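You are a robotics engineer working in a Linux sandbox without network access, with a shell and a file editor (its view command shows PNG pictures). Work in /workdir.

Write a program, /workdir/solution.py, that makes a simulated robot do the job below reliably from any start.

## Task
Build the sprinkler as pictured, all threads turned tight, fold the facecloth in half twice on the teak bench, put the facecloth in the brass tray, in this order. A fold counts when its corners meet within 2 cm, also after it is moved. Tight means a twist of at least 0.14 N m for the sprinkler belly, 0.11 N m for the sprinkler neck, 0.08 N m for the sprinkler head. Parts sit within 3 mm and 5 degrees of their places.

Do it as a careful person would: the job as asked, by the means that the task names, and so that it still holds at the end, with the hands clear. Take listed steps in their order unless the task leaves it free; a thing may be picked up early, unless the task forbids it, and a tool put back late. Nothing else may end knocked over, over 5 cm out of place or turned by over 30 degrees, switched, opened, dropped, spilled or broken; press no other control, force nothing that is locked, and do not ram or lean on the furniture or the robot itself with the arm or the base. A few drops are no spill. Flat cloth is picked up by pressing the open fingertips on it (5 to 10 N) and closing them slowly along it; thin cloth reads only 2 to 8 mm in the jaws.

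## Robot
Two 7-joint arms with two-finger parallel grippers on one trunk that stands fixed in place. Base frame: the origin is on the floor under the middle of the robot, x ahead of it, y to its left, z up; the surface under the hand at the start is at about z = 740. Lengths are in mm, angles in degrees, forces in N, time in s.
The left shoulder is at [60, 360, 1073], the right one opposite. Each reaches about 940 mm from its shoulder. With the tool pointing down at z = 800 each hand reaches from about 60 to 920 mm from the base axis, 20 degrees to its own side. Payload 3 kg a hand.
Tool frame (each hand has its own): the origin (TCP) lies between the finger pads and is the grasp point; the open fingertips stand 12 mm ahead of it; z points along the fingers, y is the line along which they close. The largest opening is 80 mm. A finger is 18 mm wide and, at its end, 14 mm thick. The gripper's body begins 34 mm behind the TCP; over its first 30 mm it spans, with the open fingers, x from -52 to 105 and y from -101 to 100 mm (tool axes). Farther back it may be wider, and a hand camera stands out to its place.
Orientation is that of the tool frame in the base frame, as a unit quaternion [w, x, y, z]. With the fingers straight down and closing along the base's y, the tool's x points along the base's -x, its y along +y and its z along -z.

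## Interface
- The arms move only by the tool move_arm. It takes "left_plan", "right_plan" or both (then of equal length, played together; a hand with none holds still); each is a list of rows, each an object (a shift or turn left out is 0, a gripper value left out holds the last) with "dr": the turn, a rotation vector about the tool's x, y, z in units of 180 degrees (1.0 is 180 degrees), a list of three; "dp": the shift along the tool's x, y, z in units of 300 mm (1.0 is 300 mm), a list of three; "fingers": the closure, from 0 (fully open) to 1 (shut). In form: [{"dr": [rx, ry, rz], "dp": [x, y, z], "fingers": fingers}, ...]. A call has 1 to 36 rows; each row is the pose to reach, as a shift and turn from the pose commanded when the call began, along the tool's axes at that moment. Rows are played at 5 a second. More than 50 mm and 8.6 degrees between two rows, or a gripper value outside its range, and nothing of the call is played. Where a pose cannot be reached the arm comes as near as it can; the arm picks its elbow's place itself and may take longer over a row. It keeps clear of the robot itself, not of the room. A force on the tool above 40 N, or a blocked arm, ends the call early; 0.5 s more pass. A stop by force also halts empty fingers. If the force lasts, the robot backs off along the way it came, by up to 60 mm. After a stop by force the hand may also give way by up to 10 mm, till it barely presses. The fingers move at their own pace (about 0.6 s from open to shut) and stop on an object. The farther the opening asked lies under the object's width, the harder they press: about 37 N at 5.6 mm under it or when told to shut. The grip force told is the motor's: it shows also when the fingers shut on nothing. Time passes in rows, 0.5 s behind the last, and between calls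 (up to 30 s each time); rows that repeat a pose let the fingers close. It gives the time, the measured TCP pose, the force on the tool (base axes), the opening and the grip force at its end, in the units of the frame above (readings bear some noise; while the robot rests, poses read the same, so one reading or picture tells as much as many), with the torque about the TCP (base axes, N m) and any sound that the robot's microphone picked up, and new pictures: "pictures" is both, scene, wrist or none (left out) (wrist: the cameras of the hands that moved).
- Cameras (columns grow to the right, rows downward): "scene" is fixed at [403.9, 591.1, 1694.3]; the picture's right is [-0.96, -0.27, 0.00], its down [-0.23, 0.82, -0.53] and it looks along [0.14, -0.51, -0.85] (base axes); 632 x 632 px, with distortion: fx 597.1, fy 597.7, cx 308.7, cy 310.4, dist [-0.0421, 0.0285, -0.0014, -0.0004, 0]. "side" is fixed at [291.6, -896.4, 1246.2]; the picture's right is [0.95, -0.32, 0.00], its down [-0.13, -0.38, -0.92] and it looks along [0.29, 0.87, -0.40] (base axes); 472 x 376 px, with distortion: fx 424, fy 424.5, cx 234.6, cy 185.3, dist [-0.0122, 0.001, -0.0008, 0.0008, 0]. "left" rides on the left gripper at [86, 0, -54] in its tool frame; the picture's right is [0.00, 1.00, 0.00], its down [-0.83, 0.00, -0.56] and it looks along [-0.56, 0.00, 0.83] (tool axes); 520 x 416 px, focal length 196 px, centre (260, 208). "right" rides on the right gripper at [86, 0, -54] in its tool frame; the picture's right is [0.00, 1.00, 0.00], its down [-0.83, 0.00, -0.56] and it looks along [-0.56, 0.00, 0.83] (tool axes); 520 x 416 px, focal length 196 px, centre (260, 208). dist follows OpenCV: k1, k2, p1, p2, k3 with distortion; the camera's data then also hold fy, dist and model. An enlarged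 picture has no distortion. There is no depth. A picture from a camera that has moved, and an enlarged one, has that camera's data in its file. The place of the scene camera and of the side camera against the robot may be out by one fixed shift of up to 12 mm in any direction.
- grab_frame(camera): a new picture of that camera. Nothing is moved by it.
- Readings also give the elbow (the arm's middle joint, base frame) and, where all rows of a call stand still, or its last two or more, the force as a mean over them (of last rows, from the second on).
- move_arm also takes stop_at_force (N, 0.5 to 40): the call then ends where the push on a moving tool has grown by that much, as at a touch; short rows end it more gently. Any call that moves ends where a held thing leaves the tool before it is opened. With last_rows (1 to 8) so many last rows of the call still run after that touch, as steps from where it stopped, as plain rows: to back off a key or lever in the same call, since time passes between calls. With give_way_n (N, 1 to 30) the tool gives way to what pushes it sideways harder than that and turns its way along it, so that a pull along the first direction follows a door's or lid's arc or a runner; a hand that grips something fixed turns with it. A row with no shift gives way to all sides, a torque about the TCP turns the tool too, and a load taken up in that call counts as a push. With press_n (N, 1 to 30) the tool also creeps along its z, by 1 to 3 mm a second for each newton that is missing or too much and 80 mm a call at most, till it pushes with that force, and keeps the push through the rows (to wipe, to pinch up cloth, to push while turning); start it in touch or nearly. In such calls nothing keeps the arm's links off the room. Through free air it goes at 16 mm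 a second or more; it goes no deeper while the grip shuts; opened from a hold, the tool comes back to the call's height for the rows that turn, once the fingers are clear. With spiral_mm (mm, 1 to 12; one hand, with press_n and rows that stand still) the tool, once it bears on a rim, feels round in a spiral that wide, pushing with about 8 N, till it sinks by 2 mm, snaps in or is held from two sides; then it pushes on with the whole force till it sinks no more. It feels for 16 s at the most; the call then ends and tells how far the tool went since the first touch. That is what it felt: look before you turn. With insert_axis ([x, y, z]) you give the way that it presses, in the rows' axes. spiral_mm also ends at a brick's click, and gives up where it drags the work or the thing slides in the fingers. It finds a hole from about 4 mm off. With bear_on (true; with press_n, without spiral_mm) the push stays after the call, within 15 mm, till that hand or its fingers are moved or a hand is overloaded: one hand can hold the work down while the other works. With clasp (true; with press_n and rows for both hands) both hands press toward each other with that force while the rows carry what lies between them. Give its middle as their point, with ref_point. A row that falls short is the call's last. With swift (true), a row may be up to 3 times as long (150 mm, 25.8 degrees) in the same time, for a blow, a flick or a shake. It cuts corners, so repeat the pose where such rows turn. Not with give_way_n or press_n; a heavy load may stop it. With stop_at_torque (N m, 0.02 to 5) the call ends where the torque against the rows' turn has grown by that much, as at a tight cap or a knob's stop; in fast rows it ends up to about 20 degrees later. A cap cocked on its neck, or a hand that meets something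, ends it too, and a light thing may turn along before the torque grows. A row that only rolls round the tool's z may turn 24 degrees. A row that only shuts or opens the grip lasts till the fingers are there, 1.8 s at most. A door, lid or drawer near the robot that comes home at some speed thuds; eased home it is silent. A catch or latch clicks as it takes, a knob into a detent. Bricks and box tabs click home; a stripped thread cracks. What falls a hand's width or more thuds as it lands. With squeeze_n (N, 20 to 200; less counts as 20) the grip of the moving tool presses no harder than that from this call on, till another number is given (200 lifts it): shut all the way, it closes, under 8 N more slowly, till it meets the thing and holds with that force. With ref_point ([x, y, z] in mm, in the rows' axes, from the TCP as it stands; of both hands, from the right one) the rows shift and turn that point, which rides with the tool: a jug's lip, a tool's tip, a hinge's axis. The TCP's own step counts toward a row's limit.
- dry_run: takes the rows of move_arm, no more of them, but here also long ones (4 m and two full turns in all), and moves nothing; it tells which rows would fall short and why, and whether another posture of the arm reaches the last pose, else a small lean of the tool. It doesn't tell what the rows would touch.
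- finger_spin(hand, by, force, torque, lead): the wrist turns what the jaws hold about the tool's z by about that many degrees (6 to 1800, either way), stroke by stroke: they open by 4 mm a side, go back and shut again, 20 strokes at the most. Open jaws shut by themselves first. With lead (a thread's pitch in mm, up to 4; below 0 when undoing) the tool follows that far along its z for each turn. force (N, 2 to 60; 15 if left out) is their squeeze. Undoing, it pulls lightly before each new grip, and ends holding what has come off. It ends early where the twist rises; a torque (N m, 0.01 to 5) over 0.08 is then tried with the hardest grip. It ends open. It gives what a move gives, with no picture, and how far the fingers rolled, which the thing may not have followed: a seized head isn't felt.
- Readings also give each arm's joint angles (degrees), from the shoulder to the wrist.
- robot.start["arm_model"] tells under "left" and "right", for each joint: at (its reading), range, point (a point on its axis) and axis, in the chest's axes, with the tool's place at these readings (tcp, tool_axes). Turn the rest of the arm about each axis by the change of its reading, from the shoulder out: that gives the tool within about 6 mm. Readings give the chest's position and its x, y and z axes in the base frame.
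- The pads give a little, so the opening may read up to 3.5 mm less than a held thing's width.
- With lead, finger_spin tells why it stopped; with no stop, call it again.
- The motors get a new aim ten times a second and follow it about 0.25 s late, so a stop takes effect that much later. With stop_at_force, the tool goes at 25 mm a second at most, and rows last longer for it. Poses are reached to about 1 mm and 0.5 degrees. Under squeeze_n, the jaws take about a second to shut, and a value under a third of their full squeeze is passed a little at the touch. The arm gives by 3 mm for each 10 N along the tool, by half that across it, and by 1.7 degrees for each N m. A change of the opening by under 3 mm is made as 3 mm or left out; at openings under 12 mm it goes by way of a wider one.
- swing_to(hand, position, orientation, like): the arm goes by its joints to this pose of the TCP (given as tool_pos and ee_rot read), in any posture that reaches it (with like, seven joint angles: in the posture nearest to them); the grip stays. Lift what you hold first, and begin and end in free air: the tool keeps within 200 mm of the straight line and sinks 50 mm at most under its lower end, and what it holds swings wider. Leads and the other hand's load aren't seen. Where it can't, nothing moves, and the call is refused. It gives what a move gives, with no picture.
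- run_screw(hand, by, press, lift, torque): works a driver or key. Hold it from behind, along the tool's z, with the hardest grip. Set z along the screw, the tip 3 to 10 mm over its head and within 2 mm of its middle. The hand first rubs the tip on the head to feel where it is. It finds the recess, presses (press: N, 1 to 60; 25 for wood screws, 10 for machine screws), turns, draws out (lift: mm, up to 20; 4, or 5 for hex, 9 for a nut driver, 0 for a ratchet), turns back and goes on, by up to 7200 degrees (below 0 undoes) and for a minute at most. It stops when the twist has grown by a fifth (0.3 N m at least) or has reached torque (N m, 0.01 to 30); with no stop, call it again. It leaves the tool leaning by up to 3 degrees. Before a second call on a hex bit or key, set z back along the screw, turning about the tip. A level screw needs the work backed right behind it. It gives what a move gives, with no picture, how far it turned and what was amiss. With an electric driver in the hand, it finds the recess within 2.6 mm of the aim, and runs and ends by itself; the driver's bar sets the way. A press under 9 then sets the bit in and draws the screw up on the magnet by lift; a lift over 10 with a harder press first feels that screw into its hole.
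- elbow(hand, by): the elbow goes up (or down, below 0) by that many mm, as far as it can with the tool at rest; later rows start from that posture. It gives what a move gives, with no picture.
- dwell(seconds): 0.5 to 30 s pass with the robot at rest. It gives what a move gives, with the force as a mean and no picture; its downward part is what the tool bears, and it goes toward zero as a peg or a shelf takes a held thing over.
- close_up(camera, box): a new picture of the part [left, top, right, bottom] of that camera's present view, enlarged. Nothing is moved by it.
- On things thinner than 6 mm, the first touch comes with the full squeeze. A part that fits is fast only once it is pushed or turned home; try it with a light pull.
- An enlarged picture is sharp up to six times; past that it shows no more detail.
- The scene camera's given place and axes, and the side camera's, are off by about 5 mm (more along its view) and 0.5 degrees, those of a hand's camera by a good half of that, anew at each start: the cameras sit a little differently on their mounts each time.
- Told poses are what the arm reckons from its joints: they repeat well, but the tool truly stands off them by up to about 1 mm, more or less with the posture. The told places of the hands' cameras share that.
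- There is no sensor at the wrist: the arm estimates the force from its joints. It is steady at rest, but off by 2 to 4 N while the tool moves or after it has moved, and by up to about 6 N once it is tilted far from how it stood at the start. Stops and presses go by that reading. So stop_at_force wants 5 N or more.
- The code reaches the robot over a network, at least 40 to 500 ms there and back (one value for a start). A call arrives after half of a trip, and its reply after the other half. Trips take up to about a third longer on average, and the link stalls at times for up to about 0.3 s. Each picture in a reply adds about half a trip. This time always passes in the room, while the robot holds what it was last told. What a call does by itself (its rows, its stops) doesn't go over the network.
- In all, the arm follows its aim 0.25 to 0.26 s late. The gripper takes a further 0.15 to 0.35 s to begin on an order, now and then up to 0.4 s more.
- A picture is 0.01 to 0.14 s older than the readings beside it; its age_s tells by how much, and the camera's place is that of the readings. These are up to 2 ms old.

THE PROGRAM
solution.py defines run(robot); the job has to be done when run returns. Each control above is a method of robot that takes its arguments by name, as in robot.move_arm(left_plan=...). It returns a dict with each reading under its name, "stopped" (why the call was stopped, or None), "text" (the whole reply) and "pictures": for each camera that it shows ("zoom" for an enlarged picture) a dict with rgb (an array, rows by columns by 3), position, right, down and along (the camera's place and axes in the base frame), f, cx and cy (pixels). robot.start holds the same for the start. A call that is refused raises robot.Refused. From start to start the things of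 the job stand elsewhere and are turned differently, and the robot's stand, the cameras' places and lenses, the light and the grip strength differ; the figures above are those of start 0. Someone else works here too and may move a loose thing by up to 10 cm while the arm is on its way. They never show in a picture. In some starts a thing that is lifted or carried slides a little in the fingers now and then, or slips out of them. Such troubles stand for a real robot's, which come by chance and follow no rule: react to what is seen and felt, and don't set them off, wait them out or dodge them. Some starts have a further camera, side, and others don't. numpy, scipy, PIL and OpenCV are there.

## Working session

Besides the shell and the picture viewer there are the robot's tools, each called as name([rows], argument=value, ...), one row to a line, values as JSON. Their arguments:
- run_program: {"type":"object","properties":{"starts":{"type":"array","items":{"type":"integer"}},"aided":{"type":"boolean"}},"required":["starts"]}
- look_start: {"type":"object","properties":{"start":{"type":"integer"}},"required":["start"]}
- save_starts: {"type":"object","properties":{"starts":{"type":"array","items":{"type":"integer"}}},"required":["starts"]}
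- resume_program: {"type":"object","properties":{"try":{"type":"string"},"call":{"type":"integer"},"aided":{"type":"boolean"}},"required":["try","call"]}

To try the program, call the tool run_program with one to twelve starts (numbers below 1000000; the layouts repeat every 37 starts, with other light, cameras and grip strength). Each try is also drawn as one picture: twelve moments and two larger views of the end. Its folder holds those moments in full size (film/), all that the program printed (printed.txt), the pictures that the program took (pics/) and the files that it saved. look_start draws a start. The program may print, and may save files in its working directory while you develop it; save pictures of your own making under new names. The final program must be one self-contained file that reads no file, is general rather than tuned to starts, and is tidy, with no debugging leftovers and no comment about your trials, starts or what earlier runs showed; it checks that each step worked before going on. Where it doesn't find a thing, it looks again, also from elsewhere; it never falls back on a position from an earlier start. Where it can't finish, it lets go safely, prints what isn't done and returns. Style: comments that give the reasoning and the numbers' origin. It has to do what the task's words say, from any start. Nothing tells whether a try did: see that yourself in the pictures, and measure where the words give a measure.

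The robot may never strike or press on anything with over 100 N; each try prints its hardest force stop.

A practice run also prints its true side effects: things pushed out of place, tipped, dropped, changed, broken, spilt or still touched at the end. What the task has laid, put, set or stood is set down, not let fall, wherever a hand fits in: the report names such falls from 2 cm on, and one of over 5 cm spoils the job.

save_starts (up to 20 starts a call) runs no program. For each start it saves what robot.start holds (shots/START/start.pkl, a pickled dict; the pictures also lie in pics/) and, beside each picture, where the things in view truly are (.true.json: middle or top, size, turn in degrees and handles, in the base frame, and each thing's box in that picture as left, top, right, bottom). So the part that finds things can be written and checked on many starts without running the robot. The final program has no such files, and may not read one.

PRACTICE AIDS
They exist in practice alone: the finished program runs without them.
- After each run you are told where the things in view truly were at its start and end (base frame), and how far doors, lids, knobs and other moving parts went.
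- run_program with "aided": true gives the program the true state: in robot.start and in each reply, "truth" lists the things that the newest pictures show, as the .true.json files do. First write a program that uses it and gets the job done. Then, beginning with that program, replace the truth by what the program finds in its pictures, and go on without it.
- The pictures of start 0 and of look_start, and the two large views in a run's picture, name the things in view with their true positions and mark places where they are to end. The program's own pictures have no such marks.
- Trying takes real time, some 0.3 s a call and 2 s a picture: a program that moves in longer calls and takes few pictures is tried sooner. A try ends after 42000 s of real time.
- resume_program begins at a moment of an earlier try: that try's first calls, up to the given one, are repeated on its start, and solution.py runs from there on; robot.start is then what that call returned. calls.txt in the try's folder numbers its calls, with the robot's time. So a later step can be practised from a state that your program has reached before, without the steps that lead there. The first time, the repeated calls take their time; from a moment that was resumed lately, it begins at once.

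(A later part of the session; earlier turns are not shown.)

```bash
cd /workdir && cat src/10_arms.py src/20_view.py; cat src/90_run.py; cat dev.py ef.py e21.py
```

```text
# ---------------------------------------------------------------- the arms
HANDS = ('left', 'right')
WIDE_OPEN = 80.0
GIVE = 0.3  # mm that the arm gives along the tool for each newton, as the task gives it


def closure(opening):
    return float(np.clip(1 - opening / WIDE_OPEN, 0, 1))


class Arms:
    """Moves the hands by poses in the base frame and keeps the newest readings."""

    def __init__(self, robot):
        self.robot = robot
        self.reply = robot.start
        self.yaw_near = dict.fromkeys(HANDS, 0.0)
        self.chain = {hand: Chain(robot.start, hand) for hand in HANDS}

    def pose(self, hand):
        w, x, y, z = self.reply[hand + '_ee_rot']
        turn = Rotation.from_quat([x, y, z, w]) * Rotation.from_matrix(FINGERS_DOWN)
        yaw, pitch, roll = turn.as_euler('ZYX', degrees=True)
        yaw = self.yaw_near[hand] + wrap(yaw - self.yaw_near[hand])
        return pose_at(self.reply[hand + '_tool_pos'], yaw, pitch, roll)

    def joints(self, hand):
        return np.array(self.reply[hand + '_joint angles'], float)

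    def width(self, hand):
        return self.reply[hand + '_grip_width']

    def push(self, hand):
        """How hard the tool presses along its fingers."""
        return -axes_of(self.pose(hand))[:, 2] @ self.reply[hand + '_contact_force']

    def rows(self, hand, poses, opening=None):
        """Poses as rows of move_arm, which count from the present pose along the tool's axes."""
        now = self.pose(hand)
        axes = axes_of(now)
        shifts = (poses[:, :3] - now[:3]) @ axes / 300
        turns = Rotation.from_matrix(axes.T @ axes_of(poses)).as_rotvec() / np.pi
        for before, turn in zip(turns, turns[1:]):
            if norm(turn - before) > 1:  # past half a turn a rotation vector flips over
                turn -= 2 * unit(turn)
        grip = {} if opening is None else {'fingers': closure(opening)}
        return [{'dp': p.tolist(), 'dr': r.tolist(), **grip} for p, r in zip(shifts, turns)]

    def ask(self, control, **arguments):
        """Calls one of the robot's controls. A refusal has moved nothing, and counts as a mishap."""
        try:
            return getattr(self.robot, control)(**arguments)
        except self.robot.Refused as refusal:
            raise Mishap(f'{control} was refused ({refusal})') from None

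    def play(self, plans, **options):
        """One call of move_arm. Returns whether it ran to its end."""
        self.reply = self.ask('move_arm', **{hand + '_plan': rows for hand, rows in plans.items()}, **options)
        return not self.reply['stopped']

    def glide(self, ways, opening=None, stride=40.0, turn=8.0, **options):
        """Takes one hand or both through their waypoints. Returns whether they got there."""
        hands = list(ways)
        points = np.array([[self.pose(hand), *ways[hand]] for hand in hands]).swapaxes(0, 1)
        steps = steps_through(points, stride, turn)
        for first in range(0, len(steps), 36):
            part = steps[first:first + 36]
            plans = {hand: self.rows(hand, part[:, k], opening) for k, hand in enumerate(hands)}
            self.yaw_near.update({hand: part[len(part) // 2, k, 3] for k, hand in enumerate(hands)})
            if not self.play(plans, **options):
                return False
            # A row out of reach ends the call without a stop being told.
            miss = np.array([self.pose(hand) for hand in hands]) - part[-1]
            if norm(miss[:, :3]).max() > 12 or np.abs(miss[:, 4]).max() > 4:
                return False
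        return True

    def move_all(self, ways, **options):
        if not self.glide(ways, **options):
            raise Mishap(self.reply['stopped'] or 'a pose was out of reach')

    def move(self, hand, *ways, **options):
        self.move_all({hand: ways}, **options)

    def rise(self, hand, z):
        """Lifts a hand straight up, unless it is that high already."""
        if self.pose(hand)[2] < z:
            self.move(hand, at_height(self.pose(hand), z))

    def settle(self, hand, pose):
        """Moves, then makes up for what the arm fell short by."""
        self.move(hand, pose)
        if norm((self.pose(hand) - pose)[:3]) > 0.3:
            self.move(hand, pose)

    def feel(self, hand, *ways, stride=5.0):
        """Moves slowly and stops at a touch. Returns whether something was touched."""
        # The force reads up to 4 N off in motion, so 6 N is the lightest sure touch.
        return not self.glide({hand: ways}, stride=stride, stop_at_force=6)

    def grip(self, hands, opening, **options):
        self.play({hand: [{'fingers': closure(opening)}] * 3 for hand in hands}, **options)

    def open_slowly(self, hands, opening, step):
        openings = np.r_[np.arange(max(map(self.width, hands)) + step, opening, step), opening, opening]
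        self.play({hand: [{'fingers': closure(each)} for each in openings] for hand in hands})

    def advance(self, hand, distance):
        """Shifts the tool along its fingers, or back for a distance below 0."""
        count = int(abs(distance) // 30) + 1
        return self.play({hand: [{'dp': [0, 0, distance * k / count / 300]}
                                 for k in range(1, count + 1)]})

    def roll(self, hand, angle, pace=22.0, **options):
        """Turns a hand that points down about its fingers; above 0 is clockwise from above."""
        count = int(np.ceil(abs(angle) / pace))
        self.yaw_near[hand] = self.pose(hand)[3] - angle / 2
        return self.play({hand: [{'dr': [0, 0, angle * k / count / 180]}
                                 for k in range(1, count + 1)]}, **options)

    def ease(self, hand):
        """Takes back the push that a pressing call leaves on."""
        self.advance(hand, -GIVE * max(self.push(hand) - 1, 0))

    def raise_elbow(self, hand):
        """Move by move the elbow drifts to one side; this brings it back over the arm."""
        points = self.chain[hand].forward(self.joints(hand))[0]
        if abs((points[3] - points[0]) @ unit(np.cross(points[4] - points[0], UP))) > 60:
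            self.reply = self.ask('elbow', hand=hand, by=100)

    def swing(self, hand, like):
        """Takes the posture that is nearest to these joint angles; the hand stays where it is."""
        self.reply = self.ask('swing_to', hand=hand, position=self.reply[hand + '_tool_pos'],
                              orientation=self.reply[hand + '_ee_rot'], like=list(like))

    def unwind(self, hand):
        """Takes the posture that the arm had at the start."""
        self.raise_elbow(hand)
        self.swing(hand, self.chain[hand].told.tolist())

    def reaches(self, hand, *ways):
        """Whether the arm could follow these waypoints from its present posture."""
        steps = steps_through([self.pose(hand), *ways], stride=400, turn=45)
        reply = self.ask('dry_run', **{hand + '_plan': self.rows(hand, steps[:36])})
        return 'short' not in reply['text']


# ---------------------------------------------------------------- pictures
# The hands' cameras as the task gives them: place and axes in the tool frame, size and lens.
CAMERA_PLACE = np.array([86.0, 0.0, -54.0])
CAMERA_AXES = np.array([[0, 1, 0], [-0.8267, 0, -0.5626], [-0.5626, 0, 0.8267]]).T
CAMERA_SIZE = np.array([520.0, 416.0])
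CAMERA_F = 196.0


def hand_blocks(opening):
    """The hand as boxes in the tool frame, each by its lowest and its highest corner.

    Finger tips and body are the task's figures; the rest was measured from pictures.
    """
    blocks = [((-33, -101, -100), (33, 101, -34)),  # body
              ((-52, -45, -100), (98, 45, -45)), ((0, -45, -100), (105, 45, -57)),  # the camera
              ((-86, -24, -158), (0, 24, -105))]  # the handle on the wrist
    for side in (-1, 1):
        for wide, thick, back, front in ((9, 14, -12, 12), (11, 27, -34, -10)):
            y = sorted((side * opening / 2, side * (opening / 2 + thick)))
            blocks.append(((-wide, y[0], back), (wide, y[1], front)))
    return np.array(blocks, float)


def sample(image, pixels):
    """The image at fractional pixels, given in an array of any shape."""
    flat = pixels.reshape(-1, 2).astype(np.float32)
    rows = -(-len(flat) // 4096)  # cv2.remap takes no side over 32767
    grid = np.resize(flat, (rows, min(len(flat), 4096), 2))
    values = cv2.remap(image, grid, None, cv2.INTER_LINEAR, borderMode=cv2.BORDER_REPLICATE)
    depth = image.shape[2:]
    return values.reshape(-1, *depth)[:len(flat)].reshape(pixels.shape[:-1] + depth)


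class View:
    """A picture of a hand's camera with its geometry. Pixel centres lie on whole numbers."""

    def __init__(self, picture, mount, opening):
        self.rgb = picture['rgb']
        self.told_place = np.array(picture['position'], float)
        self.told_axes = np.array([picture['right'], picture['down'], picture['along']], float).T
        self.f = picture['f']
        self.centre = np.array([picture['cx'], picture['cy']]) - 0.5
        self.remount(mount)
        smooth = cv2.GaussianBlur(self.rgb.astype(np.float32), (0, 0), 0.9)
        # Brightness counts less than hue for edges: polished metal is full of highlights.
        self.lab = cv2.cvtColor(smooth / 255, cv2.COLOR_RGB2Lab) * np.float32([0.7, 1, 1])
        # Ratios of the channels do not change with the light's strength; 8 tames dark grain.
        red, green, blue = np.log(smooth + 8).transpose(2, 0, 1)
        self.hue = np.dstack([red - green, blue - green])
        self.light = green
        self.free = self.past_the_hand(opening)

    def past_the_hand(self, opening):
        """1 where the picture shows the room and 0 where the hand's own fingers or body are."""
        free = np.ones(self.rgb.shape[:2], np.uint8)
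        blocks = hand_blocks(opening) + np.array([-2.5, 2.5])[:, None]
        for block in np.delete(blocks, [1, 2, 3], axis=0):
            local = (np.array(list(itertools.product(*block.T))) - CAMERA_PLACE) @ CAMERA_AXES
            pixels = self.centre + self.f * local[:, :2] / np.maximum(local[:, 2:], 5.0)
            cv2.fillConvexPoly(free, cv2.convexHull(pixels.astype(np.int32)), 0)
        free[[0, -1]] = free[:, [0, -1]] = 0
        return free

    def remount(self, mount):
        """Corrects the told pose by a shift (mm) and a turn (radians) in the camera's axes."""
        self.place = self.told_place + self.told_axes @ mount[:3]
        self.axes = self.told_axes @ Rotation.from_rotvec(mount[3:]).as_matrix()

    def project(self, points):
        local = (points - self.place) @ self.axes
        return self.centre + self.f * local[..., :2] / np.maximum(local[..., 2:], 1.0)

    def rays(self, pixels):
        flat = (pixels - self.centre) / self.f
        return unit(flat @ self.axes[:, :2].T + self.axes[:, 2])

    def on_level(self, pixels, z):
        rays = self.rays(pixels)
        return self.place + rays * (z - self.place[2]) / np.minimum(rays[..., 2:], -1e-3)

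    def shows(self, pixels):
        return sample(self.free, pixels) > 0

    def scale(self, point):
        """Pixels to the mm at that point."""
        return self.f / ((point - self.place) @ self.axes[:, 2])


class Eyes:
    """Takes pictures with the hands' cameras."""

    def __init__(self, arms):
        self.arms = arms
        self.mount = {hand: np.zeros(6) for hand in HANDS}

    def whole(self, hand):
        picture = self.arms.robot.grab_frame(camera=hand)['pictures'][hand]
        return View(picture, self.mount[hand], self.arms.width(hand))

    def closer(self, hand, points, tiles=1):
        """An enlarged picture that holds these points, put together from tiles by tiles."""
        pose = self.arms.pose(hand)
        local = ((points - pose[:3]) @ axes_of(pose) - CAMERA_PLACE) @ CAMERA_AXES
        pixels = CAMERA_SIZE / 2 + CAMERA_F * local[:, :2] / np.maximum(local[:, 2:], 1.0)
        # Past six times a picture shows no more. Sizes of 10 by 8 keep the tiles on whole pixels.
        share = np.clip((np.ptp(pixels, axis=0) / CAMERA_SIZE).max(), 1 / 6, 1)
        tile = np.array([10, 8]) * min(np.ceil(share * 52 / tiles), 52 // tiles)
        corner = (pixels.min(0) + pixels.max(0) - tile * tiles) / 2
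        corner = np.clip(corner, 0, CAMERA_SIZE - tile * tiles).round()
        pictures = [[self.arms.robot.close_up(
            camera=hand, box=[*map(float, corner + tile * (i, j)), *map(float, corner + tile * (i + 1, j + 1))]
        )['pictures']['zoom'] for i in range(tiles)] for j in range(tiles)]
        rgb = np.vstack([np.hstack([picture['rgb'] for picture in row]) for row in pictures])
        return View({**pictures[0][0], 'rgb': rgb}, self.mount[hand], self.arms.width(hand))


# ---------------------------------------------------------------- the job
def leave_off(arms, let_go):
    """Ends with nothing in the hands and with the hands clear, as far as the arms can still move."""
    for _ in range(3):
        try:
            return let_go()
        except Mishap as mishap:
            print(f'Letting go: {mishap}.')
    for hand in HANDS:  # the plain way: down till what is held bears on something, open, and up
        with contextlib.suppress(Mishap):
            if arms.reply[hand + '_finger_force'] > 5:
                arms.feel(hand, at_height(arms.pose(hand), BENCH + 25))
                arms.grip([hand], WIDE_OPEN)
            arms.rise(hand, OVER_ALL)


def run(robot):
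    arms = Arms(robot)
    eyes = Eyes(arms)
    builder = Builder(arms, eyes)
    if not builder.build():
        # The steps have to be taken in their order, so the cloth stays as it lies.
        leave_off(arms, builder.free_the_hand)
        missing = ', '.join(step.shape.name for step in STEPS[builder.built:])
        print(f'Not done: the sprinkler (it lacks: {missing}), folding the facecloth, putting it in the tray.')
        return
    folder = Folder(arms, eyes, builder.room)
    folded = folder.fold()
    leave_off(arms, folder.let_go)
    print('Done.' if folded else 'The sprinkler is built. Not done: folding the facecloth, putting it in the tray.')


# ---- dev hooks
import builtins, pickle, time
SPY=None
def fmt(a):
    if isinstance(a,Part):
        t=SPY.truth.get(a.shape.name) if SPY else None
        e=' err%s/%d'%(fmt(a.at(SH0[a.shape.name].height/2)-t['centre']),t['tilt']) if t else ''
        return '%s%s t%.0f az%.0f%s'%(a.shape.name,fmt(a.centre.round()),a.tilt,bearing(a.axis),e)
    if isinstance(a,(np.ndarray,list,tuple)): return '['+' '.join(fmt(x) for x in a)+']'
    if isinstance(a,(float,np.floating)): return ('%.2f'%a if abs(a)<1 else '%.1f'%a).rstrip('0').rstrip('.')
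    return str(a)
SH0={s.name:s for s in (FOOT,BELLY,THIMBLE,NECK,COLLAR,HEAD)}
def log(*a):
    with open('log.txt','a') as f: builtins.print('%4.0f'%(SPY.t if SPY else 0),'#%d'%(SPY.n if SPY else 0),*map(fmt,a),file=f)
def print(*a):
    log('PRINT',*a); builtins.print(*a)
def extra(r):
    std=('time_s','left_','right_','chest','left joints','right joints','stops so far','head pan','hardest press')
    return [l[:200] for l in r['text'].split('\n') if not l.startswith(std)]
class Spy:
    def __init__(s,robot):
        global SPY; SPY=s
        s.robot=robot; s.start=robot.start; s.Refused=robot.Refused; s.truth={}; s.shots=[]; s.moves=[]; s.tag=''; s.t=0; s.n=0; s.w=80; s.note(robot.start)
    def note(s,r):
        s.t=r.get('time_s') or s.t; s.w={h:r.get(h+'_grip_width') for h in HANDS} if r.get('left_grip_width') is not None else s.w
        for t in r.get('truth') or []: s.truth[t['name'].split()[-1] if t['name']!='towel tray' else 'towel']=t
    def __getattr__(s,name):
        f=getattr(s.robot,name)
        def call(**kw):
            r=f(**kw); s.note(r); s.n+=1
            if name in('grab_frame','close_up'):
                for p in r['pictures'].values():
                    s.shots.append((s.n,{k:v for k,v in p.items() if k!='rgb'},dict(s.truth),s.w.get(kw['camera'],80)))
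            elif name!='dry_run':
                s.moves.append((s.n,name,kw,{k:v for k,v in r.items() if k not in('pictures','truth')}))
                e=[x for x in extra(r) if 'changed by as much' not in x and x.strip()]
                if e: log('   !',e)
            return r
        return call
    def dump(s): pickle.dump(s.shots,open('shots.pkl','wb')); pickle.dump(({k:v for k,v in s.start.items() if k!='pictures'},s.moves),open('moves.pkl','wb'))
def guarded(f):
    def run(robot):
        R=Spy(robot)
        try: f(R)
        except Exception:
            import traceback; log(traceback.format_exc())
        finally: R.dump()
    return run
def true_room(A,T):
    L=Layout.__new__(Layout); b=T['board']; t=T['tray']; l=T['leaflet']; B=T['bench']['top']
    L.board=Oblong(b['centre'],b['yaw']+90,BOARD_SIZE); L.tray=Oblong(t['centre'],t['yaw']+90,TRAY_SIZE)
    L.leaflet=Oblong(np.array(l['centre'])-83*heading(l['yaw']+90),l['yaw']+90,(30,420)); L.front=B[0]-399; L.wall=B[1]+650
    room=Room(L,A.chain); room.parts['foot']=stack_at(np.array(T['foot']['centre']),5)
    return room
def true_corners(tag='',camera='scene'):
    SPY.truth.pop('facecloth',None)
    for c in (camera,'right','left'):
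        SPY.grab_frame(camera=c)
        if 'facecloth' in SPY.truth: break
    t=SPY.truth['facecloth']; C=np.array(t['own_corners'],float)
    if tag: log(tag,C.round(),'open',t['lies_open'],'top',t['top_z'])
    return C
HEAPS=np.array([[704,-246,515,-354],[684,-247,483,-332],[725,-187,582,-333],[737,-280,624,-464],[649,-425,464,-555],[651,-269,481,-411],[630,-316,434,-398],[771,-332,567,-401],[662,-291,469,-396],[814,-305,614,-367],[679,-233,563,-405],[587,-252,380,-331],[612,-318,495,-483],[701,-219,527,-353],[646,-187,477,-335],[635,-211,490,-341],[603,-316,468,-459],[609,-222,429,-343],[666,-256,469,-328],[687,-291,504,-419],[729,-224,544,-341],[755,-194,563,-284],[718,-334,538,-450],[616,-169,452,-315],[733,-302,622,-501],[670,-261,484,-370],[592,-218,425,-359],[631,-246,483,-403],[731,-375,546,-491],[688,-211,517,-330],[621,-198,430,-288],[665,-201,556,-398],[627,-328,454,-451],[684,-203,540,-345],[735,-326,571,-472],[774,-217,584,-333],[764,-239,589,-365]])
def layout_index(C): return int(norm(HEAPS-np.r_[C[1][:2],C[3][:2]]).argmin())
def probe(tag,o):
    if tag=='tray':
        t=SPY.truth.get('tray')
        if t: log('   tray err',(o.centre-t['centre'])[:2],wrap(2*(o.yaw-t['yaw']-90))/2)
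        return
    if tag=='done': log('DONE'); return after(*o)
    if tag in('tail','piece','corner','trail','third') and 'facecloth' in SPY.truth: C=np.array(SPY.truth['facecloth']['own_corners'],float)
    else:
        try: C=true_corners('','scene' if tag in('stretched','steep') else 'right')
        except KeyError: return
    if tag=='corner': k=norm(C-o.tip).argmin(); log('   corner',o.tip[:2],o.way,o.clear,'T',k,(C[k]-o.tip).round()); return
    d=spatial.distance.squareform(spatial.distance.pdist(C[:,:2])); t=SPY.truth['facecloth']
    log('   T',tag,((C-o.start)@o.axes.T).round(),'max',d.max().round(),'open',t['lies_open'],'top',t['top_z']-BENCH)
def after(F,pad): pass
def dev_folder(R):
    A=Arms(R); E=Eyes(A); T=dict(R.truth)
    if 'leaflet' not in T: T['leaflet']=dict(centre=[T['board']['centre'][0]+400,T['board']['centre'][1],0],yaw=-90)
    room=true_room(A,T); foot=room.parts['foot']=stack_at(np.array(T['foot']['centre']),0)
    views=[]; spot=at_height(foot.centre+[-60,150,0],1040); b=bearing(foot.centre-spot)
    for d in (-25,25):
        A.move('left',pose_at(spot,b+d)); views.append(E.closer('left',foot.envelope(18)))
    m=np.zeros(6); align(views,foot,(0,0,0,0),(12,8,6,4,3,2,1.5,1,0.7,0.7),m); E.mount['left']=m
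    return Folder(A,E,room)
def attempts(F,n,rest=lambda F,span:F.put_in_tray(F.fold_across(F.fold_lengthwise(span)))):
    for _ in range(n):
        try: rest(F,F.spread_out()); log('DONE'); return True
        except Mishap as m: print('Facecloth:',m)
        finally: F.attempt+=1
@guarded
def run(R):
    F=dev_folder(R); n=0
    for F.attempt in range(9):
        try:
            F.put_in_tray(F.fold_across(F.fold_lengthwise(F.spread_out()))); log('DONE'); n+=1
        except Mishap as m: print('Facecloth:',m)
        if n==3 or SPY.t>1700: break
    F.let_go()
```

```bash
cd /workdir && for s in 1 7 8 13 14 15 16 21 26 32 33 36; do echo "== $s"; grep -E "PRINT|DONE" runs/051_start$s/log.txt | sed -e 's/PRINT Facecloth: //' | awk '{printf "%s ", $0; printf "| "}' | sed 's/  */ /g' | cut -c1-700; echo; done; cat tools/seq.py tools/p.py
```

```text
== 1
 318 #134 DONE | 487 #200 its halves fell the wrong way round | 808 #327 DONE | 1025 #418 its edge did not come to lie straight | 1355 #556 DONE | 

== 7
 316 #136 DONE | 459 #192 its halves fell the wrong way round | 782 #317 a part of it had turned over | 993 #409 its edge did not come to lie straight | 1054 #429 stopped in row 4 (right hand): the held thing left the tool; the commanded pose is now the measured one | 1465 #591 DONE | 1609 #646 no third corner was seen | 1855 #747 its edge did not come to lie straight | 

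== 8
 262 #123 the scoop missed a layer | 405 #179 its halves fell the wrong way round | 674 #293 the scoop missed a layer | 812 #349 no third corner was seen | 1126 #479 the scoop missed a layer | 1252 #531 stopped in row 20 (left hand): the force on the tool passed its limit at 40 N (the readings are from after the stop); the commanded pose is now the measured one | 1368 #579 it did not hang by a corner | 1436 #605 it did not hang by a corner | 1513 #631 it did not hang by a corner | 

== 13
 406 #156 DONE | 570 #214 no third corner was seen | 936 #354 DONE | 1090 #410 its halves fell the wrong way round | 1393 #520 the scoop missed a layer | 1571 #578 its halves fell the wrong way round | 1908 #702 DONE | 

== 14
 408 #148 DONE | 560 #205 no third corner was seen | 684 #250 it did not hang by a corner | 798 #290 its halves fell the wrong way round | 1176 #437 DONE | 1580 #590 the scoop missed a layer | 1748 #648 its halves fell the wrong way round | 

== 15
 326 #130 DONE | 541 #220 its edge did not come to lie straight | 772 #313 its edge did not come to lie straight | 894 #355 it did not hang by a corner | 1072 #429 its edge did not come to lie straight | 1229 #487 its halves fell the wrong way round | 1596 #629 DONE | 1707 #671 no corner trailed | 

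== 16
 215 #89 its edge did not come to lie straight | 577 #223 DONE | 689 #265 it did not hang by a corner | 760 #292 it did not hang by a corner | 871 #333 its halves fell the wrong way round | 1155 #454 DONE | 1263 #496 it did not hang by a corner | 1365 #535 its halves fell the wrong way round | 1436 #561 it did not hang by a corner | 

== 21
 220 #87 its edge did not stay straight | 407 #149 its halves fell the wrong way round | 542 #195 it did not hang by a corner | 656 #235 its halves fell the wrong way round | 731 #263 it did not hang by a corner | 826 #296 stopped in row 14 (right hand): the held thing left the tool; the commanded pose is now the measured one | 996 #356 its halves fell the wrong way round | 1150 #413 its halves fell the wrong way round | 1519 #552 DONE | 

== 26
 363 #146 DONE | 871 #346 DONE | 982 #388 it did not hang by a corner | 1055 #414 it did not hang by a corner | 1124 #440 it did not hang by a corner | 1192 #466 it did not hang by a corner | 1574 #609 DONE | 

== 32
 254 #103 the scoop missed a layer | 443 #169 its halves fell the wrong way round | 814 #311 the scoop missed a layer | 970 #368 its halves fell the wrong way round | 1164 #432 its halves fell the wrong way round | 1536 #584 DONE | 1769 #677 its edge did not come to lie straight | 

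== 33
 322 #151 DONE | 506 #237 its edge did not stay straight | 605 #278 no corner trailed | 762 #335 no third corner was seen | 946 #411 its halves fell the wrong way round | 1214 #531 DONE | 1361 #587 its halves fell the wrong way round | 1634 #709 DONE | 

== 36
 309 #138 DONE | 452 #196 no third corner was seen | 621 #256 its halves fell the wrong way round | 946 #392 DONE | 1056 #436 no corner trailed | 1214 #496 its halves fell the wrong way round | 1526 #620 DONE | 

# seq.py RUN [starts]: one compact line per attempt
import sys,glob,re,numpy as np
def arr(s): return np.array([float(x) if x not in('-','') else 0 for x in re.sub(r'[\[\]]','',s).split(' ')])
for d in sorted(glob.glob(f'/workdir/runs/{sys.argv[1]}_start*')):
    if sys.argv[2:] and d.split('start')[1] not in sys.argv[2:]: continue
    print('==',d.split('/')[-1]); out=''
    for l in open(d+'/log.txt'):
        m=re.match(r'\s*(\d+) #(\d+)\s+(.*)',l)
        if not m: out+=' TB:'+l.strip()[:80]; continue
        n,t=m[2],m[3]
        if t.startswith('heap'): out+=f' #{n} H%s/%s'%(t.split()[-1],t.split()[-3])
        elif t.startswith('corner') and ' T ' in t:
            k,e=re.search(r'T (\d) (\[.*\])',t).groups(); e=np.linalg.norm(arr(e)[:2]); out+=f' c{k}'+(f'({e:.0f})' if e>9 else '')
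        elif t.startswith('pinched'): w=t.split(); out+=f' {w[1][0].upper()}{w[7]}'
        elif t.startswith('trailing'): w=re.sub(r'[\[\]]','',t).split(); out+=' trail(%.0f,%.0f,%s)'%(float(w[1]),float(w[2]),w[5])
        elif t.startswith('third'): w=re.sub(r'[\[\]]','',t).split(); out+=f' #{n} 3rd(%.0f,%.0f,%s,s%s)'%(float(w[1]),float(w[2]),w[5],w[7])
        elif t.startswith('stretched'): out+=' span%.0f'%float(t.split()[2])
        elif t.startswith('tail'): w=re.sub(r'[\[\]]','',t).split(); out+=' t(%.0f,%.0f|%.0f|%s,%s)'%(float(w[2]),float(w[5]),float(w[7]),w[10][1:],w[11][1:])
        elif t.startswith('piece'): out+=' P'
        elif t.startswith('!'): out+=f' !#{n}'+re.sub(r'hand out of reach, approached as far as the arm can|the commanded pose is now the measured one','',t[2:])[:75]
        elif t.startswith(('PRINT','DONE')): print(out,'=>',t.replace('PRINT Facecloth: ',''),m[1]+'s'); out=''
    if out: print(out)
# p.py cols w h run:call[~k0~k1][,call...] ...  newest picture at or before that call (k0..k1 = neighbours) -> v/a.png
import pickle,glob,os,cv2,numpy as np,sys
cols,W,H=map(int,sys.argv[1:4]); ims=[]
for a in sys.argv[4:]:
    run,rest=a.split(':'); d=glob.glob(f'/workdir/runs/{run}')[0]; sh=pickle.load(open(d+'/shots.pkl','rb'))
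    fs=sorted([f for f in glob.glob(d+'/pics/*.png') if not os.path.basename(f).startswith('000_')],key=lambda f:int(os.path.basename(f).split('_')[0]))[-len(sh):]
    for t in rest.split(','):
        call,*k=map(int,t.split('~')); i0=([j for j,s in enumerate(sh) if s[0]<=call] or [0])[-1]
        for i in range(i0+(k[0] if k else 0),i0+(k[1] if k else 0)+1):
            c=np.zeros((H,W,3),np.uint8)
            if 0<=i<len(fs):
                im=cv2.imread(fs[i]); s=min(W/im.shape[1],H/im.shape[0]); r=cv2.resize(im,None,fx=s,fy=s,interpolation=cv2.INTER_AREA if s<1 else cv2.INTER_CUBIC)[:H,:W]; c[:r.shape[0],:r.shape[1]]=r
                cv2.putText(c,f'{os.path.basename(d).replace("start","")} #{sh[i][0]}',(3,12),0,0.42,(0,255,255),1)
            ims.append(c)
while len(ims)%cols: ims.append(ims[0]*0)
cv2.imwrite('/workdir/v/a.png',np.vstack([np.hstack(ims[i:i+cols]) for i in range(0,len(ims),cols)]))
```

```bash
cd /workdir && python3 tools/seq.py 051 | sed -e 's/stopped in row.*left the tool.*/LEFT TOOL/' | cut -c1-260
```

```text
== 051_start1
 #17 Hinf/1 c1 R4.2 trail(31,74,0.96) c3 L4.2 #44 3rd(281,-62,0.99,s0.16) c0 R6.6 span356 t(86,29|384|.83,.97) t(61,29|377|.72,.98) t(33,25|393|.97,.99) t(35,28|394|.98,.97) L5.9 R6.3 t(36,27|392|.99,.98) P R7.7 P P R13.3 P => DONE 318s
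 !#141[right : row 1] #144 H0/-0 !#149[LEFT TOOL
 #212 H90/0.95 c1 R6.3 !#224[right : row 1] trail(17,-14,0.83) c3 L6.3 #243 3rd(295,-13,1,s0.13) c0 R6.6 span350 t(96,11|388|.91,.97) t(71,14|388|.96,.98) t(73,22|391|.96,.99) L4.5 R7.7 t(30,16|394|.98,.97) P R9.8 P P R12.9 P => DONE 808s
 !#334[right : row 1] #337 H0/-0 R6.6 #355 H45/0.97 c2 R4.2 !#366[right : row 1] trail(63,54,0.79) c0 L5.9 #383 3rd(263,-7,0.84,s0.21) c3 R8 span334 t(94,83|379|.02,.61) t(66,98|443|,.13) t(75,96|429|,.1) t(86,98|341|,.23) t(90,98|343|,.27) => its edge did not
 #430 H0/-0 R7.3 #448 H45/0.93 c2 !#455[LEFT TOOL
== 051_start13
 #15 Hinf/1 c1 R7.3 trail(25,23,0.98) c3 L7.3 #42 3rd(292,-36,1,s0.17) c0 R6.6 span347 t(64,18|389|.93,.98) t(50,29|399|.98,.98) t(51,34|397|.99,.98) L4.2 R6.6 t(26,21|386|.98,.92) t(18,-2|355|.74,.97) t(2,-6|397|.99,.97) t(4,-4|396|.99,.97) L6.6 R4.5 t(28,26|
 !#163[right : row 1] #166 H0/-0 R7.3 #186 H45/0.81 c3 R8.8 !#197[right : row 1] trail(89,-42,0.87) c1(109) L12.6 #214 3rd(283,38,0.07,s0) => no third corner was seen 570s
 #227 H0/-0 R6.3 #247 H45/0.89 c2(18) R14.7 !#258[right : row 1] trail(22,-28,0.97) c0 L4.9 #275 3rd(313,-24,0.96,s0.18) c3 R8 span375 t(51,20|395|.95,.98) t(53,22|398|.95,.98) L7 R6.3 t(29,33|399|.97,.99) P R7.7 P P R12.9 P => DONE 936s
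 !#361[right : row 1] #364 H0/-0 R7.7 #382 H45/0.95 c1 R7.7 !#393[right : row 1] trail(34,60,0.92) c3 L5.9 #410 3rd(300,-13,0.97,s0) => its halves fell the wrong way round 1090s
 #420 H90/0.95 c2 R7 !#432[right : row 1] trail(8,31,0.99) c0 L7.7 #449 3rd(291,-58,0.96,s0.18) c3 R7 span349 t(61,53|396|.97,.99) t(62,55|394|.97,.98) L7.3 R6.3 t(31,33|399|.98,.98) P R8.8 P P !#515[stopped in row 3 (right hand): the force on the tool passed 
 !#527[right : row 1] #530 H0/-0 R7.3 #548 H45/0.95 c1 R7 !#559[right : row 1] trail(34,44,0.91) c3 L8.4 #578 3rd(304,-21,0.97,s0) => its halves fell the wrong way round 1571s
 #590 H90/0.94 c2 R6.6 !#602[right : row 1] trail(13,32,0.99) c0 L8.8 #621 3rd(291,-63,1,s0.18) c3 R7.7 span351 t(67,27|397|.98,.99) t(67,28|397|.98,.98) L6.3 R6.6 t(34,32|398|.98,.98) P R7.7 P P R12.9 P => DONE 1908s
== 051_start14
 #17 Hinf/1 c1 R6.3 trail(40,-44,0.69) c3(17) L6.3 #44 3rd(282,-37,0.98,s0.16) c0 R7 span356 t(49,19|394|.98,.96) t(49,23|395|.98,.96) L6.7 R7.4 t(38,2|386|.82,.97) t(4,4|398|.98,.97) t(4,6|396|.99,.98) L5.9 R5.9 t(28,25|396|.99,.97) P R8.5 P P R12.9 P => DONE
 !#155[right : row 1] #158 H0/-0 R8.1 #178 H45/0.8 c3 R9.2 trail(101,-38,0.91) c1(106) L8.1 #205 3rd(303,40,0.43,s0.08) => no third corner was seen 560s
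 #217 H0/-0 R8.5 #237 H45/0.86 c1(98) R7.8 trail(136,37,0.93) => it did not hang by a corner 684s
 #262 H60/0.94 c2 R6.3 !#273[right : row 1] trail(4,-85,0.96) c0 L6.7 #290 3rd(254,17,0.84,s0.01) => its halves fell the wrong way round 798s
 #302 H90/0.94 c1 R6.3 !#314[right : row 1] trail(26,-5,0.97) c3 L6.7 #333 3rd(309,-27,1,s0.17) c0 R5.2 span379 t(29,20|397|.98,.97) t(28,22|395|.98,.98) L4.1 R7.4 t(33,6|390|.71,.98) t(3,1|395|.98,.98) t(3,4|396|.98,.99) L4.1 R4.1 t(37,26|398|.97,.98) P R8.9 
 !#444[right : row 1] #447 H0/0 R4.1 #467 H45/0.95 c3 R7 !#478[right : row 1] trail(23,-6,0.96) c1 L7.8 #495 3rd(307,-64,1,s0.05) c2 R6.7 span381 t(37,33|397|.99,.97) t(37,35|398|.98,.98) L7 R4.4 t(35,20|396|.94,.98) t(5,19|394|.96,.97) t(5,20|395|.97,.98) L6.
 !#597[right : row 1] #600 H0/-0 R8.9 #618 H45/0.94 c1 R6.7 !#629[right : row 1] trail(24,40,0.98) c3 L7.8 #648 3rd(300,-22,0.98,s0) => its halves fell the wrong way round 1748s
== 051_start15
 #17 Hinf/1 c1 R6 trail(14,3,0.99) c3 L7.8 #46 3rd(298,1,0.99,s0.04) c0 R7.2 span351 t(94,14|388|.86,.96) t(66,22|396|.99,.98) t(66,30|395|.99,.98) L7 R6.2 t(26,16|390|.97,.97) P R9 P P R16.8 P => DONE 326s
 #140 H0/-0 R9.8 #158 H45/0.87 c2 R7 trail(5,15,0.98) c0 L9.2 #185 3rd(288,-41,0.98,s0.11) c3 R8.2 span346 t(74,30|387|.83,.99) t(54,19|386|.88,.98) t(22,23|383|.9,.98) t(1,33|384|.91,.98) t(-4,44|379|.86,.97) => its edge did not come to lie straight 541s
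 #232 H0/-0 R12.8 #250 H45/0.93 c2 R8 !#261[right : row 1] trail(30,33,0.95) c0 L8.5 #278 3rd(264,16,0.92,s0.17) c3 R8 span344 t(73,98|439|,.02) t(82,98|333|,) t(82,96|326|,) t(80,98|331|.01,.06) t(78,98|328|.05,.1) => its edge did not come to lie straight 772
 #323 H0/-0 R6.8 #341 H45/0.9 c1(77) R15.5 trail(215,18,0.78) => it did not hang by a corner 894s
 #367 H60/0.82 c2(23) R8.8 trail(75,-104,0.66) c0(26) L8.5 #394 3rd(283,22,0.95,s0.2) c3 R8.5 span331 t(64,96|356|.03,.84) t(86,99|367|.01,.08) t(90,99|372|.01,.05) t(78,100|345|.08,.04) t(78,100|342|.08,.02) => its edge did not come to lie straight 1072s
 #441 H0/-0 R9.2 #459 H45/0.64 c2 R13 !#470[right : row 1] trail(-2,-13,0.87) c0(10) L14.5 #487 3rd(280,-52,1,s0) => its halves fell the wrong way round 1229s
 #500 H90/0.92 c1(12) R7 !#512[right : row 1] trail(26,-31,0.94) c3 L6.8 #529 3rd(303,-44,0.98,s0.16) c0 R7 span373 t(23,15|393|.98,.98) t(23,16|393|.98,.98) L6.2 R7.2 t(31,7|396|.99,.98) t(33,8|395|.99,.99) L6.2 R4.8 t(32,29|394|.98,.98) P R8.8 P P R16.2 P =>
 #639 H0/-0 R10.2 #657 H45/0.81 c3(57) !#664[LEFT TOOL
== 051_start16
 #17 Hinf/0.98 c1 R4.4 trail(36,63,0.75) c3(13) L3.3 c3(11) L6.2 #54 3rd(310,-9,0.98,s0.14) c0 R7.9 span353 t(90,24|330|.46,.97) t(82,26|382|.86,.97) t(60,27|380|.71,.97) t(7,36|354|.87,.7) t(46,8|363|.98,.98) => its edge did not come to lie straight 215s
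 #99 H0/-0 R6.4 #117 H45/0.92 c3 R7.9 trail(16,-8,0.98) c1 L7.5 #144 3rd(306,-47,0.99,s0.13) c2 R7.7 span378 t(25,15|392|.98,.98) t(25,16|394|.98,.98) L8.4 R7.3 t(30,24|392|.97,.99) P R8.1 P P R14.3 P => DONE 577s
 !#230[right : row 1] #233 H0/0 R8.4 #251 H45/0.93 c1(134) R7.3 !#262[right : row 1] trail(155,117,0.88) => it did not hang by a corner 689s
 #278 H60/0.95 c3(118) R8.8 !#289[right : row 1] trail(151,23,0.89) => it did not hang by a corner 760s
 #305 H60/0.93 c1 R7.3 !#316[right : row 1] trail(35,58,0.98) c3 L7.9 #333 3rd(295,-31,0.99,s0) => its halves fell the wrong way round 871s
 #346 H90/0.94 c2 R7.3 !#358[right : row 1] trail(5,24,0.98) c0 L6.6 #375 3rd(287,-40,1,s0.07) c3 R8.1 span352 t(74,31|392|.96,.97) t(74,32|393|.95,.98) L4.6 R8.6 t(30,29|394|.99,.98) P R8.6 P P R13.6 P => DONE 1155s
 !#461[right : row 1] #464 H0/-0 R11 #482 H45/0.93 c0(130) R13.6 !#493[right : row 1] trail(144,31,0.78) => it did not hang by a corner 1263s
 #508 H60/0.82 c2 R13.2 trail(38,10,0.98) c0 L7.7 #535 3rd(302,-37,1,s0) => its halves fell the wrong way round 1365s
 #547 H90/0.72 c1(41) R10.6 !#558[right : row 1] trail(168,40,0.9) => it did not hang by a corner 1436s
== 051_start21
 #15 Hinf/0.98 c1 R6.6 trail(26,41,0.97) c3 L6.5 #42 3rd(267,-63,0.78,s0.15) c0 R6.3 span352 t(70,18|388|.86,.97) t(39,19|395|.98,.97) t(40,25|395|.99,.98) L4.2 R3.7 t(39,16|394|.98,.97) t(41,16|397|.98,.78) => its edge did not stay straight 220s
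 #97 H0/-0 R0 R3.6 #122 H45/0.93 c1(10) R3.7 trail(36,-63,0.9) c3 L4.4 #149 3rd(294,11,0.78,s0.03) => its halves fell the wrong way round 407s
 #162 H90/0.41 !#167[LEFT TOOL
 #208 H60/0.96 c2 R6.6 trail(3,47,0.97) c0 L7 #235 3rd(277,-31,0.97,s0.03) => its halves fell the wrong way round 656s
 #248 H90/0.77 c1(18) R8.2 !#260[right : row 1] trail(160,88,0.92) => it did not hang by a corner 731s
 #275 H60/0.93 c2(102) R7.1 trail(119,19,0.94) c1(34) L12.9 !#296[LEFT TOOL
 #309 H0/-0 R8.8 #327 H45/0.96 c3 !#334[LEFT TOOL
 #368 H90/0.34 R4.1 #386 H45/0.96 c2 R4.2 trail(11,-7,0.93) c0 L6.5 #413 3rd(288,-39,0.97,s0) => its halves fell the wrong way round 1150s
 #425 H90/0.73 c1(21) R6.8 !#437[right : row 1] trail(37,-22,0.81) c3 L3.2 c3 L8.2 #462 3rd(290,-8,0.79,s0.17) c0(16) R4.9 span352 t(90,27|317|.09,.96) t(90,25|330|.47,.97) t(80,23|395|.95,.97) t(79,26|394|.96,.98) L6.5 !#501[LEFT TOOL
== 051_start26
 #15 Hinf/1 c1 R8.4 trail(20,-39,0.94) c3 L8 #42 3rd(297,-55,0.98,s0.19) c0 R7.6 span377 t(30,22|394|.98,.97) t(31,24|396|.98,.97) L6.9 R7.6 t(41,20|385|.83,.98) t(3,21|396|.99,.98) t(5,23|397|.98,.98) L6.3 R6.7 t(30,21|397|.98,.99) P R8 P P R16.2 P => DONE 36
 !#153[right : row 1] #156 H0/-0 R12.6 #174 H45/0.93 c2 R6.3 !#185[right : row 1] trail(35,1,0.97) c0 L8 #202 3rd(253,-15,0.94,s0.1) c3 R7.6 span374 t(20,11|395|.94,.97) t(-2,22|394|.96,.96) t(0,23|395|.98,.98) L6.5 R7.3 t(55,34|385|.92,.97) t(-7,15|367|.95,.7
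 !#353[right : row 1] #356 H0/-0 R7.3 #374 H45/0.93 c0(120) R13 !#385[right : row 1] trail(143,12,0.77) => it did not hang by a corner 982s
 #400 H60/0.93 c2(27) R8.2 !#411[right : row 1] trail(160,84,0.83) => it did not hang by a corner 1055s
 #426 H60/0.92 c0(104) R14.1 !#437[right : row 1] trail(169,10,0.79) => it did not hang by a corner 1124s
 #453 H60/0.84 c2(27) R9.9 trail(132,-61,0.87) => it did not hang by a corner 1192s
 #478 H60/0.93 c1 R6.7 trail(17,-19,0.98) c3 L7.6 #505 3rd(311,-43,0.97,s0.18) c0 R6.7 span376 t(28,5|394|.99,.97) t(28,8|395|.98,.98) L6.7 R8.2 t(39,4|389|.82,.97) t(-2,3|397|.99,.97) t(-0,5|396|.98,.98) L6.5 R6.5 t(31,31|397|.98,.97) P R8 P P R18.3 P => DONE
== 051_start32
 #15 Hinf/1 c1 R5.7 trail(22,16,0.99) c3 L6.2 #42 3rd(284,-70,1,s0.17) c0 R4.9 span351 t(80,23|385|.91,.98) t(51,21|381|.98,.72) t(57,2|398|.98,.98) t(58,5|399|.99,.99) L4.3 R4.3 t(34,34|400|.98,.97) P R7 => the scoop missed a layer 254s
 !#110[right : row 1] #113 H0/-0 R0 R4.3 #138 H45/0.93 c3 !#145[LEFT TOOL
 #181 H90/0.94 c0 R6.2 !#193[right : row 1] trail(20,1,0.99) c2 L6.8 #210 3rd(289,-46,1,s0.07) c1 R4.3 span355 t(73,11|398|.97,.98) t(73,13|397|.98,.98) L4.3 R6.2 t(32,20|388|.91,.98) t(2,21|377|.98,.81) t(0,2|398|.98,.98) t(2,2|397|.99,.99) L4.3 R4.3 t(24,13|
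 !#318[right : row 1] #321 H0/-0 R4.3 #339 H45/0.96 c2 !#346[stopped in row 4 (right hand): the force on the tool passed its limit at 5 R7.6 !#351[right : row 1] trail(17,-17,0.97) c0 L5.9 #368 3rd(287,-46,0.98,s0) => its halves fell the wrong way round 970s
 #378 H90/0.56 !#383[LEFT TOOL
 #445 H90/0.56 R7.6 #463 H45/0.82 c2(39) R8.1 !#474[right : row 1] trail(67,8,0.89) c0 L10.8 #493 3rd(329,-24,0.99,s0.14) c3 R6.5 span379 t(86,19|313|.22,.98) t(86,25|322|.35,.98) t(86,23|392|.99,.98) t(90,28|397|.99,.98) L7 R4.6 t(31,31|397|.98,.97) P R11.6 P
 !#591[right : row 1] #594 H0/-0 R4.3 #612 H45/0.95 c1 R4.1 !#623[right : row 1] trail(27,47,0.84) c3(12) L6.5 #642 3rd(285,12,0.98,s0.2) c0 R4.3 span352 t(51,90|292|,.11) t(82,90|314|,.05) t(78,91|311|.02,.13) t(80,93|317|.13,.16) t(82,90|312|.19,.34) => its 
== 051_start33
 #15 Hinf/1 c1 R4.6 trail(12,45,0.98) c3 L7.8 #42 3rd(297,3,1,s0.07) c0 R6.8 span351 t(70,4|387|.85,.98) t(50,13|393|.99,.98) t(51,20|395|.99,.97) L6.3 R7.8 t(43,-1|392|.8,.98) t(-1,1|396|.98,.98) t(1,2|396|.99,.99) L6.5 R6.3 t(28,32|397|.98,.98) P R8 P P R15.
 !#158[right : row 1] #161 H0/-0 R8.9 #179 H45/0.78 c1(37) R8.7 !#190[right : row 1] trail(58,10,0.96) c3 L6.5 #207 3rd(272,-78,0.97,s0.15) c0 R7 span353 t(86,18|388|.96,.98) t(91,24|390|.95,.98) L13.1 t(98,24|390|.75,.97) => its edge did not stay straight 506
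 #246 H0/-0 R4.6 #264 H45/0.92 c3(62) R8.2 !#275[right : row 1] trail(-75,24,0.35) => no corner trailed 605s
 #290 H0/-0 R6.3 #308 H45/0.9 c3(29) R8.6 trail(89,-68,0.96) c1 L7.2 #335 3rd(252,28,0.23,s0.26) => no third corner was seen 762s
 #347 H0/-0 R4.6 #365 H45/0.31 R6.8 #383 H45/0.91 c3 R8 !#394[right : row 1] trail(38,78,0.95) c1 L8.4 #411 3rd(339,16,0.94,s0) => its halves fell the wrong way round 946s
 #423 H90/0.92 c0 R7.8 !#435[right : row 1] trail(16,-8,0.98) c2 L7.2 #452 3rd(292,-48,0.99,s0.1) c1 R7.2 span357 t(72,14|398|.98,.98) t(73,17|397|.99,.98) L8 R4.8 t(1,14|394|.98,.98) P R8.6 P P R16.9 P => DONE 1214s
 !#538[right : row 1] #541 H0/-0 R6.1 #559 H45/0.94 c3 R6.1 !#570[right : row 1] trail(19,31,0.97) c1 L6.7 #587 3rd(289,-38,0.98,s0) => its halves fell the wrong way round 1361s
 #598 H90/0.67 c0(10) R8.2 !#610[right : row 1] trail(26,-31,0.98) c2 L7.4 #627 3rd(308,-29,1,s0.13) c1 R6.7 span378 t(30,8|395|.98,.96) t(30,11|396|.98,.97) L6.7 R8.7 t(30,26|399|.99,.98) P R8.9 P P !#695[stopped in row 10 (right hand): the force on the tool 
== 051_start36
 #15 Hinf/1 c1 R6.5 trail(29,55,0.95) c3 L7.7 #42 3rd(285,-69,1,s0.16) c0 R8.3 span351 t(79,24|384|.87,.97) t(64,33|387|.85,.98) t(31,18|375|.98,.76) t(32,-2|396|.98,.97) t(34,2|395|.98,.98) L7 R7 t(38,29|397|.98,.98) P R7.9 P P !#124[stopped in row 6 (right h
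 !#145[right : row 1] #148 H0/-0 R8.6 #168 H45/0.95 c2 R7.9 !#179[right : row 1] trail(123,-90,0.94) c0 L7.4 #196 3rd(252,28,0.58,s0) => no third corner was seen 452s
 #208 H0/-0 R5.2 #226 H45/0.96 c3 R8.8 !#237[right : row 1] trail(44,-75,0.95) c1 L8.1 #256 3rd(305,-17,0.98,s0) => its halves fell the wrong way round 621s
 #266 H90/0.1 R7.7 #284 H45/0.75 c2(18) R7.6 !#295[right : row 1] trail(36,-54,0.95) c0 L5.2 #312 3rd(303,-46,0.98,s0.17) c3 R8.8 span374 t(44,23|396|.98,.97) t(46,23|396|.98,.97) L4.7 R7.2 t(28,32|394|.99,.97) P R8.5 P P !#378[stopped in row 8 (right hand): t
 !#399[right : row 1] #402 H0/-0 R12.8 #422 H45/0.86 c3(150) R13.3 !#433[right : row 1] trail(-77,25,0.41) => no corner trailed 1056s
 #448 H0/0 R3.1 #466 H45/0.95 c1 R9.2 !#477[right : row 1] trail(28,41,0.97) c3 L8.1 #496 3rd(305,-25,0.99,s0) => its halves fell the wrong way round 1214s
 #508 H90/0.95 c2 R8.3 !#520[right : row 1] trail(6,36,0.98) c0 L8.5 #540 3rd(289,-46,0.99,s0.07) c3 R7.9 span356 t(84,8|393|.97,.98) t(84,14|394|.97,.99) L7.7 R5.8 t(29,26|393|.98,.98) P R8.3 P P !#606[stopped in row 8 (right hand): the force on the tool pass
== 051_start7
 #15 Hinf/0.98 c1 R7.6 trail(30,58,0.97) c3 L7.2 #42 3rd(285,-56,1,s0.13) c0 R7.2 span351 t(74,21|384|.84,.98) t(43,13|352|.74,.78) t(24,24|381|.97,.71) t(18,6|398|.97,.99) t(22,10|397|.98,.98) L6.4 R6 t(39,27|396|.98,.98) P R8.4 P P R12.8 P => DONE 316s
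 !#143[right : row 1] #146 H0/-0 R8 #164 H45/0.86 c3 R7.2 !#175[right : row 1] trail(20,-12,0.98) c1 L7.6 #192 3rd(297,-31,1,s0) => its halves fell the wrong way round 459s
 #204 H90/0.95 c0 R7.2 !#216[right : row 1] trail(2,3,0.99) c2 L6.8 #236 3rd(287,-42,1,s0.07) c1 R7.2 span355 t(70,19|395|.96,.98) t(72,21|395|.95,.98) L6.4 R5.6 t(31,32|391|.91,.98) t(6,32|396|.98,.98) t(6,33|397|.99,.99) L6.4 R6.4 t(34,20|397|.99,.98) P R7.2
 !#324[right : row 1] #327 H0/0 R5.6 #347 H45/0.9 c0(12) R6.8 trail(48,-59,0.72) c2(24) L7.2 #374 3rd(285,9,0.99,s0.11) c1 R7.2 span354 t(86,44|314|.36,.99) t(94,38|343|.65,.98) t(63,25|347|.93,.98) t(36,25|350|.82,.99) t(24,37|384|.97,.99) => its edge did not
 #422 H0/-0 !#427[LEFT TOOL
 #436 H0/-0 R9.6 #454 H45/0.95 c0 R6.8 !#465[right : row 1] trail(12,58,0.98) c2 L6.4 #482 3rd(288,-43,0.99,s0.06) c1 R7.2 span355 t(86,50|395|.98,.98) t(86,50|395|.98,.99) L5.6 R6 t(33,32|371|.85,.85) t(43,2|388|.75,.97) t(4,2|396|.98,.98) t(3,4|396|.99,.99) 
 !#598[right : row 1] #601 H0/-0 R7.2 #619 H45/0.93 c3(114) R7.2 trail(114,10,0.83) c0 L6.4 #646 3rd(295,40,0.09,s0) => no third corner was seen 1609s
 #659 H0/-0 R0 R5.2 #684 H45/0.95 c3 R6.8 !#695[right : row 1] trail(37,-48,0.97) c1 L6 #712 3rd(296,-6,0.98,s0.04) c2 R8 span369 t(89,73|379|.01,.54) t(82,80|299|,.09) t(86,85|309|,.19) t(90,89|320|.01,.28) t(90,92|328|.02,.46) => its edge did not come to lie
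== 051_start8
 #15 Hinf/0.97 c1 R6.5 trail(29,-20,0.97) c3 L6.5 #42 3rd(268,-60,0.98,s0.13) c0 R7.1 span347 t(88,20|383|.8,.96) t(61,21|383|.75,.98) t(29,19|392|.97,.98) t(36,25|396|.99,.98) L4.3 R3.7 t(38,29|395|.98,.98) P R8.4 P P !#118[stopped in row 3 (right hand): the 
 !#130[right : row 1] #133 H0/-0 R5 #151 H45/0.81 c2(16) R6.8 !#162[right : row 1] trail(58,84,0.75) c0(33) L7.8 #179 3rd(276,-14,0.97,s0) => its halves fell the wrong way round 405s
 #191 H90/0.95 c1 R6.2 !#203[right : row 1] trail(19,-4,0.97) c3 L6.8 #222 3rd(306,-32,0.97,s0.19) c0 R7.1 span377 t(24,18|393|.98,.98) t(25,22|396|.98,.98) L4 R4 t(30,22|394|.98,.98) P R7.4 P P !#288[stopped in row 5 (right hand): the force on the tool passed
 !#300[right : row 1] #303 H0/0 R12.4 #321 H45/0.81 c3 R4.3 !#332[right : row 1] trail(79,-9,0.96) c1 L6.5 #349 3rd(270,35,0.16,s0.01) => no third corner was seen 812s
 #362 H0/-0 R3.1 #380 H45/0.94 c3 R6.2 !#391[right : row 1] trail(16,-29,0.97) c1 L6.5 #408 3rd(305,-46,0.99,s0.18) c2 R6.5 span376 t(21,20|395|.98,.98) t(21,22|396|.99,.98) L4.3 R4 t(30,25|394|.97,.97) P R7.1 P P !#474[stopped in row 2 (right hand): the force
 !#486[right : row 1] #489 H0/0 R8.7 #507 H45/0.82 c1 R9 !#518[right : row 1] trail(123,-69,0.84) c3 L6.8 !#531[stopped in row 20 (left hand): the force on the tool passed its limit at 4 => stopped in row 20 (left hand): the force on the tool passed its limit 
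 !#544[right : row 1] #547 H0/-0 R9 #565 H45/0.87 c3(62) R8.4 !#576[right : row 1] trail(192,38,0.84) => it did not hang by a corner 1368s
 #591 H60/0.87 c0 R7.4 !#602[right : row 1] trail(137,-10,0.87) => it did not hang by a corner 1436s
 #617 H60/0.92 c3(78) R5 !#628[right : row 1] trail(128,6,0.91) => it did not hang by a corner 1513s
```

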